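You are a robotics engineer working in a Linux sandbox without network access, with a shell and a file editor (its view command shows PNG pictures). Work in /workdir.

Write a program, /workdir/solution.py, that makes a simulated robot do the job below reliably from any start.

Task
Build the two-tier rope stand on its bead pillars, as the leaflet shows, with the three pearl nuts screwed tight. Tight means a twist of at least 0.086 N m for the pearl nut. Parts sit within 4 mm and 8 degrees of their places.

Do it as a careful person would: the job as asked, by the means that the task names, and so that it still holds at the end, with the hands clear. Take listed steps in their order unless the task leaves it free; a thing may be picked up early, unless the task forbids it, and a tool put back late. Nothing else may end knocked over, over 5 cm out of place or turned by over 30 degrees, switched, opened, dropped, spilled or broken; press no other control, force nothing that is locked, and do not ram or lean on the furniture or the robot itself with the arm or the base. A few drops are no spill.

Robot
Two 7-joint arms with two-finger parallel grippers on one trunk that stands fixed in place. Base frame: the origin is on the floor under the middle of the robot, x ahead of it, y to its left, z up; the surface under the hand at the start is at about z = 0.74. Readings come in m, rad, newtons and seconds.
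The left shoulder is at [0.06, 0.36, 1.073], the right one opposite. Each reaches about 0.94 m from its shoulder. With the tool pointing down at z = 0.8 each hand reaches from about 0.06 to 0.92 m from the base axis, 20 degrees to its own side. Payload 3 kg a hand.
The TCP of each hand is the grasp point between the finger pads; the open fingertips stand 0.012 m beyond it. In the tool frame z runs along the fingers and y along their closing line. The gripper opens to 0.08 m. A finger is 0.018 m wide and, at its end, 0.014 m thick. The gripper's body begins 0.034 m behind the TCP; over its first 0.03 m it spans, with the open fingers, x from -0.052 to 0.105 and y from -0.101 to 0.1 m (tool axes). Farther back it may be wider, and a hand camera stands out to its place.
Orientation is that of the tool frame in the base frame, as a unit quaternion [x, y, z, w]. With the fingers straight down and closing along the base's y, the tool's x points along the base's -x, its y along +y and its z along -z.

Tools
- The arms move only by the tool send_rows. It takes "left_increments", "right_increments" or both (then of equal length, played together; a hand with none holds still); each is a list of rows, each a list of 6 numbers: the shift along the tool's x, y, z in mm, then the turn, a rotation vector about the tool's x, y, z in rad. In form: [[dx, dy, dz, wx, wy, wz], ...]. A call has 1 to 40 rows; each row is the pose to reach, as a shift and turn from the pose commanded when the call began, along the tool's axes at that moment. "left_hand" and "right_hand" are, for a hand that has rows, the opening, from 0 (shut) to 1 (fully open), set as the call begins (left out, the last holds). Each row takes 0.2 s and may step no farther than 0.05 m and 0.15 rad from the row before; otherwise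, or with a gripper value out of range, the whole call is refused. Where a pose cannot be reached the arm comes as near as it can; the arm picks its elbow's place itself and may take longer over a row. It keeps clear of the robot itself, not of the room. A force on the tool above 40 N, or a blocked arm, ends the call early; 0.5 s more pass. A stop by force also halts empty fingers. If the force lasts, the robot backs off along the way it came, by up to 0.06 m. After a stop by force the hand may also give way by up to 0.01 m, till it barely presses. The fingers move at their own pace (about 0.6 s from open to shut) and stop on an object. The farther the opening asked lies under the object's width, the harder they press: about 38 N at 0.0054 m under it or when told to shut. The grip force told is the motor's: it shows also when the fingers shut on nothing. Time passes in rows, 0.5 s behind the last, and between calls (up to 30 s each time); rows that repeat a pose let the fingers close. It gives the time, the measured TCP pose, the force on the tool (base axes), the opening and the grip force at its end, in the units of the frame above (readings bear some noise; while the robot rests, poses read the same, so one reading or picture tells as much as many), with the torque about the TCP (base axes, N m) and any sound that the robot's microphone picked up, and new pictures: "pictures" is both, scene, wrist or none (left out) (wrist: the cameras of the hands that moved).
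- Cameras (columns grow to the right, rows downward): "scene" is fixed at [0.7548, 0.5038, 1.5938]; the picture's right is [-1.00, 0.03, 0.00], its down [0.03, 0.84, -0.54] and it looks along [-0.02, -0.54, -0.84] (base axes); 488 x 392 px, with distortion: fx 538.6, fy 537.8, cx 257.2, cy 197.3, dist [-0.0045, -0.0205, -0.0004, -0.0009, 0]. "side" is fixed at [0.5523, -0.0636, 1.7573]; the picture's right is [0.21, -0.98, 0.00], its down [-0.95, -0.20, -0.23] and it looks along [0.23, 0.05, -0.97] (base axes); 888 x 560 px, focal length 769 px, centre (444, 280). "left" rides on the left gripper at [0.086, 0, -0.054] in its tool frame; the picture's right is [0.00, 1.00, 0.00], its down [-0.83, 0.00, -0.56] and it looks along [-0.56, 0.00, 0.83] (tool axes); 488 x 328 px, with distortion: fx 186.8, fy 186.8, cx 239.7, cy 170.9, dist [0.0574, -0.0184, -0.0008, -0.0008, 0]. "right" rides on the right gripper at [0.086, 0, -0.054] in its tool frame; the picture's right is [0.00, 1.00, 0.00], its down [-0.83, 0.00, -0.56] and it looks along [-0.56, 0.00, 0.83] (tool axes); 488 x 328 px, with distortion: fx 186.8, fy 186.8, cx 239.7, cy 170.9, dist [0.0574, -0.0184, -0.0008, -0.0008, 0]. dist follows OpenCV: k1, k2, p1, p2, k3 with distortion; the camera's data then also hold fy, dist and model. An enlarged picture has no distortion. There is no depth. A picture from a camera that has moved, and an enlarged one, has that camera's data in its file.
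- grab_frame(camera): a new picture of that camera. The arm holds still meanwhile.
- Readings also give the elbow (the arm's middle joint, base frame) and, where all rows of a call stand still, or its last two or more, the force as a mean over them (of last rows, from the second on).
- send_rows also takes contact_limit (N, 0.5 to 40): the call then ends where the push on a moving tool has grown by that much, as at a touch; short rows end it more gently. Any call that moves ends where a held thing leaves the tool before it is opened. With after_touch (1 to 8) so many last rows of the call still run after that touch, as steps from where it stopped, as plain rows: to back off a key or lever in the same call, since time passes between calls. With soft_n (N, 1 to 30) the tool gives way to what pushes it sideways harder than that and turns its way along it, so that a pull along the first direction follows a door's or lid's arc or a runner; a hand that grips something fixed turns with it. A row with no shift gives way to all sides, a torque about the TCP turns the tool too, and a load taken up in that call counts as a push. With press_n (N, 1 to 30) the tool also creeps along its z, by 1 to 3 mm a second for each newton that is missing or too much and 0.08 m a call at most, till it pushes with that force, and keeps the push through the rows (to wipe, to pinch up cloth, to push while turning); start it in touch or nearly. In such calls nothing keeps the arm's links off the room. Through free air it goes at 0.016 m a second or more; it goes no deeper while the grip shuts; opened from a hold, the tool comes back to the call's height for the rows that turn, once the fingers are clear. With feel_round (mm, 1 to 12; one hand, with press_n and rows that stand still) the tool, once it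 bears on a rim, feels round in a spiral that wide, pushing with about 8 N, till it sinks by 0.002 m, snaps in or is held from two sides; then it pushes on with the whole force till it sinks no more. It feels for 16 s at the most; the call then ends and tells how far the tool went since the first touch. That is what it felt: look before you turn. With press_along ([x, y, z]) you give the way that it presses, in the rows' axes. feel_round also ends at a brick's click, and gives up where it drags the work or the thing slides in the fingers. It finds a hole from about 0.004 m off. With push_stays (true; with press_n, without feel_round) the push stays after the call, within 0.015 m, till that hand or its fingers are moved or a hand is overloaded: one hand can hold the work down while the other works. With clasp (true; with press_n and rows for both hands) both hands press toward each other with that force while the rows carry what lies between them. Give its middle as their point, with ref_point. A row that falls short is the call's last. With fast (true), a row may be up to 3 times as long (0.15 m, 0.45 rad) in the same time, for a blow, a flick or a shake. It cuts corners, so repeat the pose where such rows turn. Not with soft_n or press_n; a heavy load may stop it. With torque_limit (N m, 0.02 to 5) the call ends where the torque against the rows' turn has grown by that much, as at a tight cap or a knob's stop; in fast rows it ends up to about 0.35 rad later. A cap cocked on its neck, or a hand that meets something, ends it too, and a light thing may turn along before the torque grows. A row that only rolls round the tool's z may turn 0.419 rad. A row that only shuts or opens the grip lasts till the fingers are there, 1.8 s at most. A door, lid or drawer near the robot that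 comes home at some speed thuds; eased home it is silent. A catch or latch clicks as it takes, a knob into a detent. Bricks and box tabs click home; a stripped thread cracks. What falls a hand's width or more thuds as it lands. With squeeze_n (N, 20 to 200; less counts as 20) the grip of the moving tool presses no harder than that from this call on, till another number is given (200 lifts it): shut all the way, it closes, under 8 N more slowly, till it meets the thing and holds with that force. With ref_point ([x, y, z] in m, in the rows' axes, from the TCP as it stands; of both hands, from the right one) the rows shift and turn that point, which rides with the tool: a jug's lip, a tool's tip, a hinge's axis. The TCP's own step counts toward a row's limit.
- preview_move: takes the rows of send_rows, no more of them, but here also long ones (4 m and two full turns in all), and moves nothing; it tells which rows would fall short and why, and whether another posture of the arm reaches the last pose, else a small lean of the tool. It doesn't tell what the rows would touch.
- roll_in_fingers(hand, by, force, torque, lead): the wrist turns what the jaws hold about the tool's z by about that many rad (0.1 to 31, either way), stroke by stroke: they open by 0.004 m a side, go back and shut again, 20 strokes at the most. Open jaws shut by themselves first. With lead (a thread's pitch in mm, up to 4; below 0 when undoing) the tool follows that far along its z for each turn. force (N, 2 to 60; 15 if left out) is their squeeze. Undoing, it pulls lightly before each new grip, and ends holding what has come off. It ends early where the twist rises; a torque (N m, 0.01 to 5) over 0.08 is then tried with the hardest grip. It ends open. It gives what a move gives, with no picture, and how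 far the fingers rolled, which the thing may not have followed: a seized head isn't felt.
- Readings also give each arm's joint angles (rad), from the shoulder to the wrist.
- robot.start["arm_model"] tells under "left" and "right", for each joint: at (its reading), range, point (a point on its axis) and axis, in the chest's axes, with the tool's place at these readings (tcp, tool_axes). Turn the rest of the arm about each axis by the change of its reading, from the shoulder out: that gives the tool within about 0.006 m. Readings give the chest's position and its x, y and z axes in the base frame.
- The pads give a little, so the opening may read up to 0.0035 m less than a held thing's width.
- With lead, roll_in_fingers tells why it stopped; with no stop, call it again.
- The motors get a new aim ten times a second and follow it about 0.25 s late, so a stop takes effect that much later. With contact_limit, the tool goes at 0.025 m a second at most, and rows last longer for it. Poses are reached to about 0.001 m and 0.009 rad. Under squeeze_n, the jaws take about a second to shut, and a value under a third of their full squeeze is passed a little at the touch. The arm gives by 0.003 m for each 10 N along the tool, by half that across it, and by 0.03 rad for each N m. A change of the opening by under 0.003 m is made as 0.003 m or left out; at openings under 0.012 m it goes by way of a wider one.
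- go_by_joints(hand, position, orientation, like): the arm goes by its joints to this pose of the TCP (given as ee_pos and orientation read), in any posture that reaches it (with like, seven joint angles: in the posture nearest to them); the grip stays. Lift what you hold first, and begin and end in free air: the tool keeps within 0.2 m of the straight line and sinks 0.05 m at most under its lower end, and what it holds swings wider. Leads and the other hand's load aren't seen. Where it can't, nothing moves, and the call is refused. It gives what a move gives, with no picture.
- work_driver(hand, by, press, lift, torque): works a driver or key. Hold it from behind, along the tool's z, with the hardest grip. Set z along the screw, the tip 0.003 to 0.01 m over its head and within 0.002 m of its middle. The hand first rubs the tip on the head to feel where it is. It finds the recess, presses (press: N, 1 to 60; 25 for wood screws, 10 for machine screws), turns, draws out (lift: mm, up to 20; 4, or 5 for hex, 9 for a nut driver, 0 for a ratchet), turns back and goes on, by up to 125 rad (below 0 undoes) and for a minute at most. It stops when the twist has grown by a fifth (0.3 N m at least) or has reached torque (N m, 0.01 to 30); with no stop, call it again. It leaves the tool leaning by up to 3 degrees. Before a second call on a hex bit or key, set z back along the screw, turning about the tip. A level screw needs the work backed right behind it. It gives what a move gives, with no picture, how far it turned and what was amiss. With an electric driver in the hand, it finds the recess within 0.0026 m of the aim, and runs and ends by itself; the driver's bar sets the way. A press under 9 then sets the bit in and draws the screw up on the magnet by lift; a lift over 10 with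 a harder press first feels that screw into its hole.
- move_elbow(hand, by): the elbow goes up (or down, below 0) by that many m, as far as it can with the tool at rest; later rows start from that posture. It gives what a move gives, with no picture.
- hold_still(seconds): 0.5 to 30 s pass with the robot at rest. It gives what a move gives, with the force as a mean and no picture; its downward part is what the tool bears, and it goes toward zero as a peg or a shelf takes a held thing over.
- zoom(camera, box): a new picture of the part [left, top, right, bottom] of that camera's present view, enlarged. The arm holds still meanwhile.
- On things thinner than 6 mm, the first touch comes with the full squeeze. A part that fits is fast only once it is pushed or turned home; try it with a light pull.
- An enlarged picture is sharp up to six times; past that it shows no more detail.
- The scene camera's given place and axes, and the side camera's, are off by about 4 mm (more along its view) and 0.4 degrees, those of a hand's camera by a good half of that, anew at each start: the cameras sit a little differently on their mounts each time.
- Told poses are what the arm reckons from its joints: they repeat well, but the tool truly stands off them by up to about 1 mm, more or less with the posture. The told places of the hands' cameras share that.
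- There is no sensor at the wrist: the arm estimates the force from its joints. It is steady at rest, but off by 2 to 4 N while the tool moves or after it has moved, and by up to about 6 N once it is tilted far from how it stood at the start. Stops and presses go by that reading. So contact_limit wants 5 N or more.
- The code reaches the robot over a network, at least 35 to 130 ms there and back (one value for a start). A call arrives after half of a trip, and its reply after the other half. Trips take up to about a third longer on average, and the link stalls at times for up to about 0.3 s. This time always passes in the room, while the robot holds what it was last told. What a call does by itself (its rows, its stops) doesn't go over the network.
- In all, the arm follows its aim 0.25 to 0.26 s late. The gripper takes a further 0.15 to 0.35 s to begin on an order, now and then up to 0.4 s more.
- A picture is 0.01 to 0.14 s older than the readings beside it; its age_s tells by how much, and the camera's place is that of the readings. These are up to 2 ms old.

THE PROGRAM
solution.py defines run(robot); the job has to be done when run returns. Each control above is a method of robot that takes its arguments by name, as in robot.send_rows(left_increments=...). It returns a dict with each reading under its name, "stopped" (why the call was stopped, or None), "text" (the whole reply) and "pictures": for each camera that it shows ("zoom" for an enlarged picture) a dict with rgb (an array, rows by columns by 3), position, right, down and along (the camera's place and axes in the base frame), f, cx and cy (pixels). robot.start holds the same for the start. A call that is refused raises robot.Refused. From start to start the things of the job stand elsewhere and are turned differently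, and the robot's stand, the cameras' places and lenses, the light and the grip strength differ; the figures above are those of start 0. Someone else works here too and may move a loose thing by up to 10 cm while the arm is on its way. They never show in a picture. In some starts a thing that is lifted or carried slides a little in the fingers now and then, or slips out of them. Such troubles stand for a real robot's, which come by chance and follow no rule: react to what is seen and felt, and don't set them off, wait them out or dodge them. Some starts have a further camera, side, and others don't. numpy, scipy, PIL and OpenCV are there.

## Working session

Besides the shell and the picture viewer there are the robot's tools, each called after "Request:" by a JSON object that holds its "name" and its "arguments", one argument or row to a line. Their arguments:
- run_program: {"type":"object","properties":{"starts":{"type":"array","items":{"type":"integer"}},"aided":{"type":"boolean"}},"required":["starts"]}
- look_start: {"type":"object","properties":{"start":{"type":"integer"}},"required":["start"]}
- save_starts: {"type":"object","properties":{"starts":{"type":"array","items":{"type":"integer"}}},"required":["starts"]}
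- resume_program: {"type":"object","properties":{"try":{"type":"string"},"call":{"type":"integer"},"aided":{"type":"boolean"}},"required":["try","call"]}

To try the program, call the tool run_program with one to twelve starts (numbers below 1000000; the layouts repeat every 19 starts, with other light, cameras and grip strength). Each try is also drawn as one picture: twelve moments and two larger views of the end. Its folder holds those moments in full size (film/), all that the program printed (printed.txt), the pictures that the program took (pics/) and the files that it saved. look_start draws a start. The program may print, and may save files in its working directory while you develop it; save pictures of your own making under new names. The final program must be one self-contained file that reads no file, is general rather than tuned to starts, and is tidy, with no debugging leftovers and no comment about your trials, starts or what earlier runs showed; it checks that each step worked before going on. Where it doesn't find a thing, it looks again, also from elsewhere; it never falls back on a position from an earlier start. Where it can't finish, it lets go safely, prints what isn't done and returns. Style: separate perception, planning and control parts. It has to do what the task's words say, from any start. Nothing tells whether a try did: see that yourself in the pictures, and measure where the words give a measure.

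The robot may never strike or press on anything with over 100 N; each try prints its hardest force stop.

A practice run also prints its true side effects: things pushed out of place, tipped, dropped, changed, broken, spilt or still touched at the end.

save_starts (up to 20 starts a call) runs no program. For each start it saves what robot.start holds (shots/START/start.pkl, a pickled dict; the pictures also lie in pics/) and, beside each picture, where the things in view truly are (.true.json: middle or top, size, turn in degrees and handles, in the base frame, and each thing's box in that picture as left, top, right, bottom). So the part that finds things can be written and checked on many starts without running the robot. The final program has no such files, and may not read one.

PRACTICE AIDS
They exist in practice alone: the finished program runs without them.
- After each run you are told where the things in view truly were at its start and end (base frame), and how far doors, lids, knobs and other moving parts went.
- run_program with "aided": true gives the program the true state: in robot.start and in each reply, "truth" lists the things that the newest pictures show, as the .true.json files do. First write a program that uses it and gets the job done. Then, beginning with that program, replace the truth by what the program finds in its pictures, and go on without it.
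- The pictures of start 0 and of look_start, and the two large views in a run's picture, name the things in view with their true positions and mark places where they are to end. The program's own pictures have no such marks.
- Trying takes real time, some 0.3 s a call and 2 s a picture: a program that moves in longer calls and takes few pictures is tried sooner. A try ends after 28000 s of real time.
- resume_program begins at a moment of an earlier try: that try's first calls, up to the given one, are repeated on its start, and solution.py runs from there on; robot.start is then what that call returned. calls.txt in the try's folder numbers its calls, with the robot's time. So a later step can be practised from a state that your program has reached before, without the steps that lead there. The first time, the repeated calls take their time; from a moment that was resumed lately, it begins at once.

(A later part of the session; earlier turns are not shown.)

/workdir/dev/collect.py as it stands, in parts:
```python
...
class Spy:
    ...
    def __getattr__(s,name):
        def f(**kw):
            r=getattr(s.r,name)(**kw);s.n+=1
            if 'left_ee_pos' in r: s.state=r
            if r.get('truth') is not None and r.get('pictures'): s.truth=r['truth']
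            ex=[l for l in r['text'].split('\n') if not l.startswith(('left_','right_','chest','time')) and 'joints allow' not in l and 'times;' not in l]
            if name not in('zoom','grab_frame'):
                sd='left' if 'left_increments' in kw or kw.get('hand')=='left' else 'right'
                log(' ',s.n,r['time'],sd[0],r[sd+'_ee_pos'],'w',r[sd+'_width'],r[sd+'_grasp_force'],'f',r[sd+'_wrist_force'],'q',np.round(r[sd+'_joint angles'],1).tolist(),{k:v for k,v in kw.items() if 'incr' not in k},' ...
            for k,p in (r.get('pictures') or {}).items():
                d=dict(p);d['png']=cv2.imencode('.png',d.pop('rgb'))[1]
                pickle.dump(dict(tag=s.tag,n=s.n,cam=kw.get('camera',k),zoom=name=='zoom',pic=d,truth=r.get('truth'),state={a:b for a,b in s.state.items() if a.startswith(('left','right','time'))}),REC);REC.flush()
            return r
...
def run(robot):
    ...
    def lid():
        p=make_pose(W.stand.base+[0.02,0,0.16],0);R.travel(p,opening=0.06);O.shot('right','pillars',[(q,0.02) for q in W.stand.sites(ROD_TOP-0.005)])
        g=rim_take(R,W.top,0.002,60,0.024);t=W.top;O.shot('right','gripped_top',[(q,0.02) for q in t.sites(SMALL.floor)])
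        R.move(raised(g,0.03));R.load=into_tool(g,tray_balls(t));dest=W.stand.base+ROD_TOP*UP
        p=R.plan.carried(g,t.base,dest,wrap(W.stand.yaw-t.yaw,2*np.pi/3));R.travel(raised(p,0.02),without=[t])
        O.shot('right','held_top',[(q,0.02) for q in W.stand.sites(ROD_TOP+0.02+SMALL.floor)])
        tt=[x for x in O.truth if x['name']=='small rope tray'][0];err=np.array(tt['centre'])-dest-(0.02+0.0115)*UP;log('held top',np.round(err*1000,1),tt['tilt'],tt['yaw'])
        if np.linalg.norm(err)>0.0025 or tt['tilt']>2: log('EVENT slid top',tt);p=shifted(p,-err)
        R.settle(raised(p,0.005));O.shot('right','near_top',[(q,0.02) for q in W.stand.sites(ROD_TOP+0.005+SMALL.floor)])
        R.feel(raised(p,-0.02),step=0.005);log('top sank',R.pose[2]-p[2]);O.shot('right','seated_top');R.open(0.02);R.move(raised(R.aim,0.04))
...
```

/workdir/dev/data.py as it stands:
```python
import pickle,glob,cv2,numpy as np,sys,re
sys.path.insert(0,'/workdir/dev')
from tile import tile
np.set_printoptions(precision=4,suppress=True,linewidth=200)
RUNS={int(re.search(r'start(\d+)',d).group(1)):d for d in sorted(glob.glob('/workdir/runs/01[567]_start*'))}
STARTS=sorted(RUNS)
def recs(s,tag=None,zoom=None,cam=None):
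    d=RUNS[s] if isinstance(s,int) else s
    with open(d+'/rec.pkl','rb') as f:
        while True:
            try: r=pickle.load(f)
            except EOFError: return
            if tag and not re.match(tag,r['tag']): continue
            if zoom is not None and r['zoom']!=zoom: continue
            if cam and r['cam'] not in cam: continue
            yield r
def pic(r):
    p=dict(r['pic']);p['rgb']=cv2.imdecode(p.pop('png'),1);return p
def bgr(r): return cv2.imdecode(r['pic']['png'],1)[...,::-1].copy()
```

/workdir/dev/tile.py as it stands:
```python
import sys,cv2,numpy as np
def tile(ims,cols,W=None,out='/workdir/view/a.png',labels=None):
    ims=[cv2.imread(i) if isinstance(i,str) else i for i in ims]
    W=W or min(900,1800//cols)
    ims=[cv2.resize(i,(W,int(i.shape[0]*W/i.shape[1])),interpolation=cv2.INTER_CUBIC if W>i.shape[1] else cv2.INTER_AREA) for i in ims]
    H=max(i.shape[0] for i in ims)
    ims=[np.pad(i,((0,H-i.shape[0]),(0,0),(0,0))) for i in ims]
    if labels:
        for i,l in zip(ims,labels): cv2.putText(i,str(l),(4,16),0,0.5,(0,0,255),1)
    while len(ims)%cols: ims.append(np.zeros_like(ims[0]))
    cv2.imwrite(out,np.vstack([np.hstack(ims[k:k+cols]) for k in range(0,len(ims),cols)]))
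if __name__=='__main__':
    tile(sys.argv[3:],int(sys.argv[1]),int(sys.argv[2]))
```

View /workdir/view/a.png

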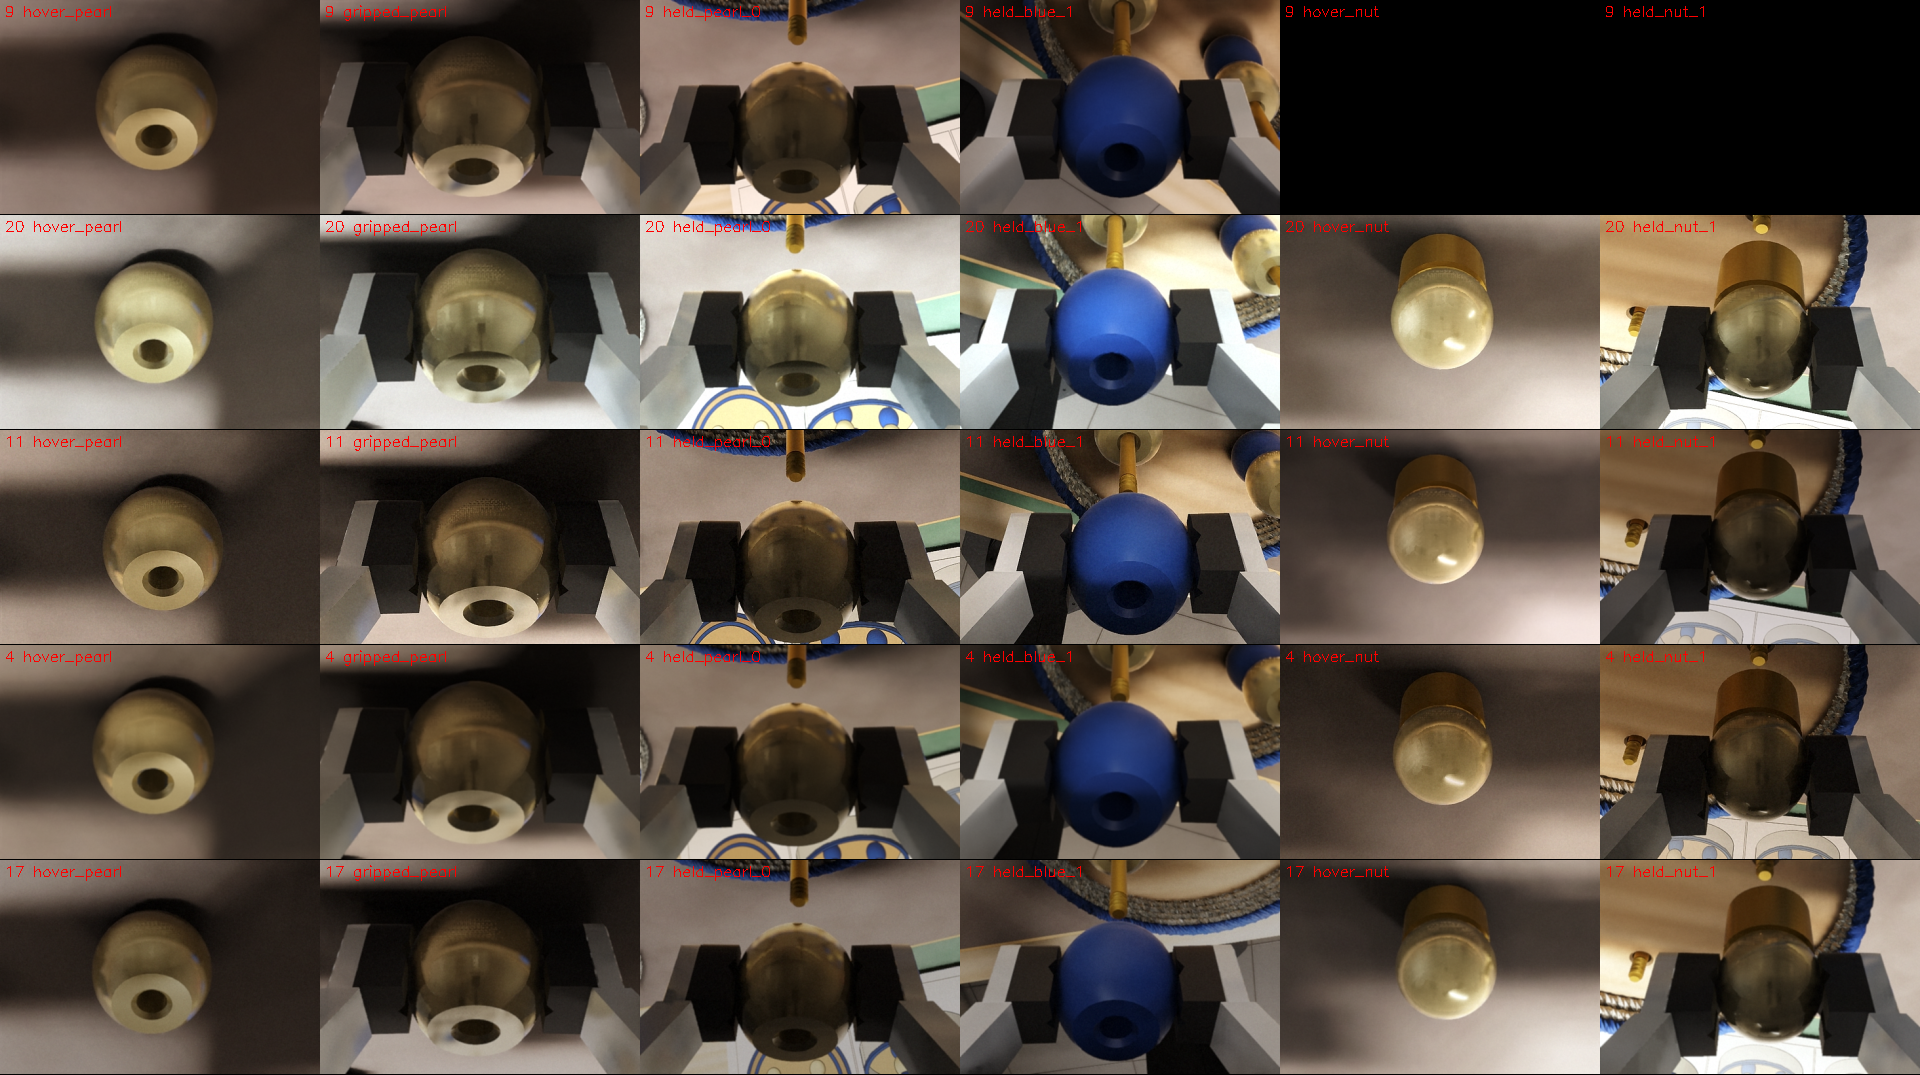

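```bash
cd /workdir && python3 - <<'E'
import sys;sys.path.insert(0,'dev')
from data import *
ims=[];lab=[]
for s in (20,9):
    R=list(recs(s))
    for tag,i in (('survey',1),('survey',2),('calib',2),('calib',3),('calib',1),('calib',5),('hover_large',1),('hover_large',0)):
        rr=[r for r in R if r['tag']==tag]
        ims.append(bgr(rr[i]));lab.append(f'{s} {tag} {i}')
    print({k:v for k,v in rr[1]['pic'].items() if k!='png'});print({k:v for k,v in rr[0]['pic'].items() if k!='png'})
tile(ims,4,488,labels=lab)
E
```

```text
{'position': array([ 0.7114, -0.1352,  0.9426]), 'right': array([-1.    ,  0.0022, -0.0034]), 'down': array([-0.    ,  0.8278,  0.5609]), 'along': array([ 0.0041,  0.5609, -0.8278]), 'f': 1051.0, 'cx': 1295.5, 'cy': -1.0, 'age_s': 0.039}
{'position': array([ 0.7114, -0.1352,  0.9425]), 'right': array([-1.    ,  0.0022, -0.0033]), 'down': array([-0.    ,  0.8279,  0.5608]), 'along': array([ 0.0039,  0.5608, -0.8279]), 'f': 186.8, 'cx': 239.7, 'cy': 170.9, 'fy': 186.8, 'dist': array([ 0.0574, -0.0184, -0.0008, -0.0008,  0.    ]), 'model': 'radial', 'age_s': 0.036}
{'position': array([ 0.7076, -0.1403,  0.9421]), 'right': array([-0.9998, -0.0224,  0.0001]), 'down': array([-0.0185,  0.827 ,  0.5618]), 'along': array([-0.0127,  0.5616, -0.8272]), 'f': 1033.7, 'cx': 1275.5, 'cy': -1.0, 'age_s': 0.02}
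{'position': array([ 0.7077, -0.1405,  0.9422]), 'right': array([-0.9997, -0.0229,  0.0001]), 'down': array([-0.0189,  0.8271,  0.5616]), 'along': array([-0.013 ,  0.5615, -0.8273]), 'f': 186.8, 'cx': 239.7, 'cy': 170.9, 'fy': 186.8, 'dist': array([ 0.0574, -0.0184, -0.0008, -0.0008,  0.    ]), 'model': 'radial', 'age_s': 0.036}
```

View /workdir/view/a.png

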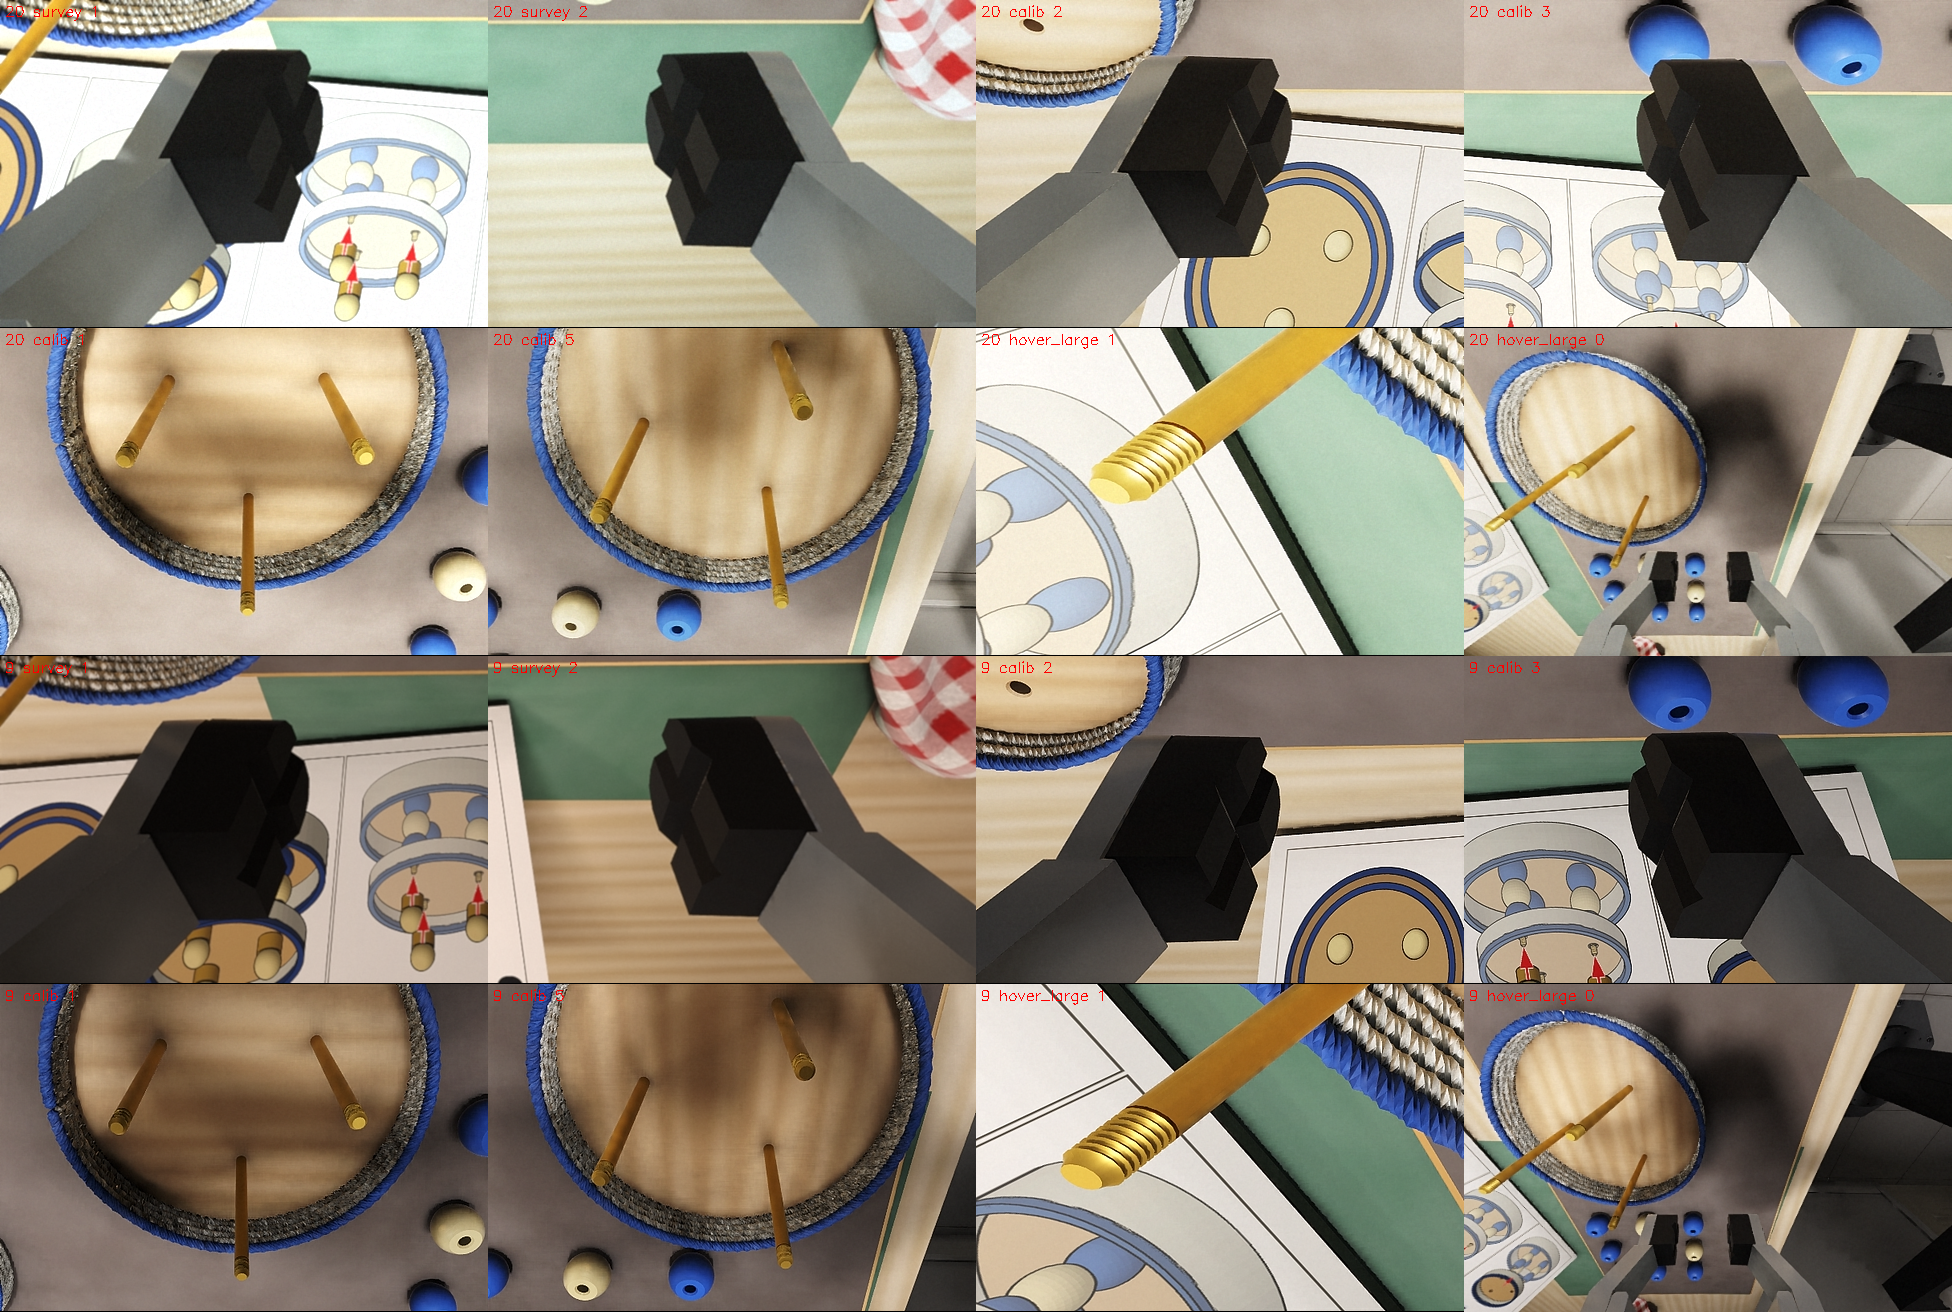

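```bash
cd /workdir && python3 - <<'E'
import sys;sys.path.insert(0,'dev')
from data import *
R=list(recs(20))
g=lambda tag,i:[r for r in R if r['tag']==tag][i]
ims=[bgr(g('survey',1)),bgr(g('hover_nut',1)),bgr(g('held_top',1)),bgr(g('studs',2))]
ims[0]=(255*(ims[0]/255.)**0.6).astype(np.uint8)
ims=[cv2.resize(i,None,fx=2,fy=2,interpolation=cv2.INTER_CUBIC) for i in ims]
for x in range(0,976,100): cv2.line(ims[0],(x,0),(x,8),(0,0,255));cv2.putText(ims[0],str(x//2),(x,20),0,0.4,(0,0,255))
for y in range(0,656,100): cv2.line(ims[0],(0,y),(8,y),(0,0,255));cv2.putText(ims[0],str(y//2),(10,y),0,0.4,(0,0,255))
tile(ims,2,976)
r=g('survey',1);print({k:v for k,v in r['pic'].items() if k!='png'},r['state']['left_ee_pos'],r['state']['left_orientation'],r['state']['left_width'])
E
```

```text
{'position': array([0.6337, 0.1515, 1.0065]), 'right': array([ 0.0009,  1.    , -0.0006]), 'down': array([ 0.8263, -0.0005,  0.5632]), 'along': array([ 0.5632, -0.0011, -0.8263]), 'f': 785.8, 'cx': 618.5, 'cy': -164.0, 'age_s': 0.041} [0.72, 0.151, 0.9509] [0.001, 1.0, -0.001, 0.0] 0.0801
```

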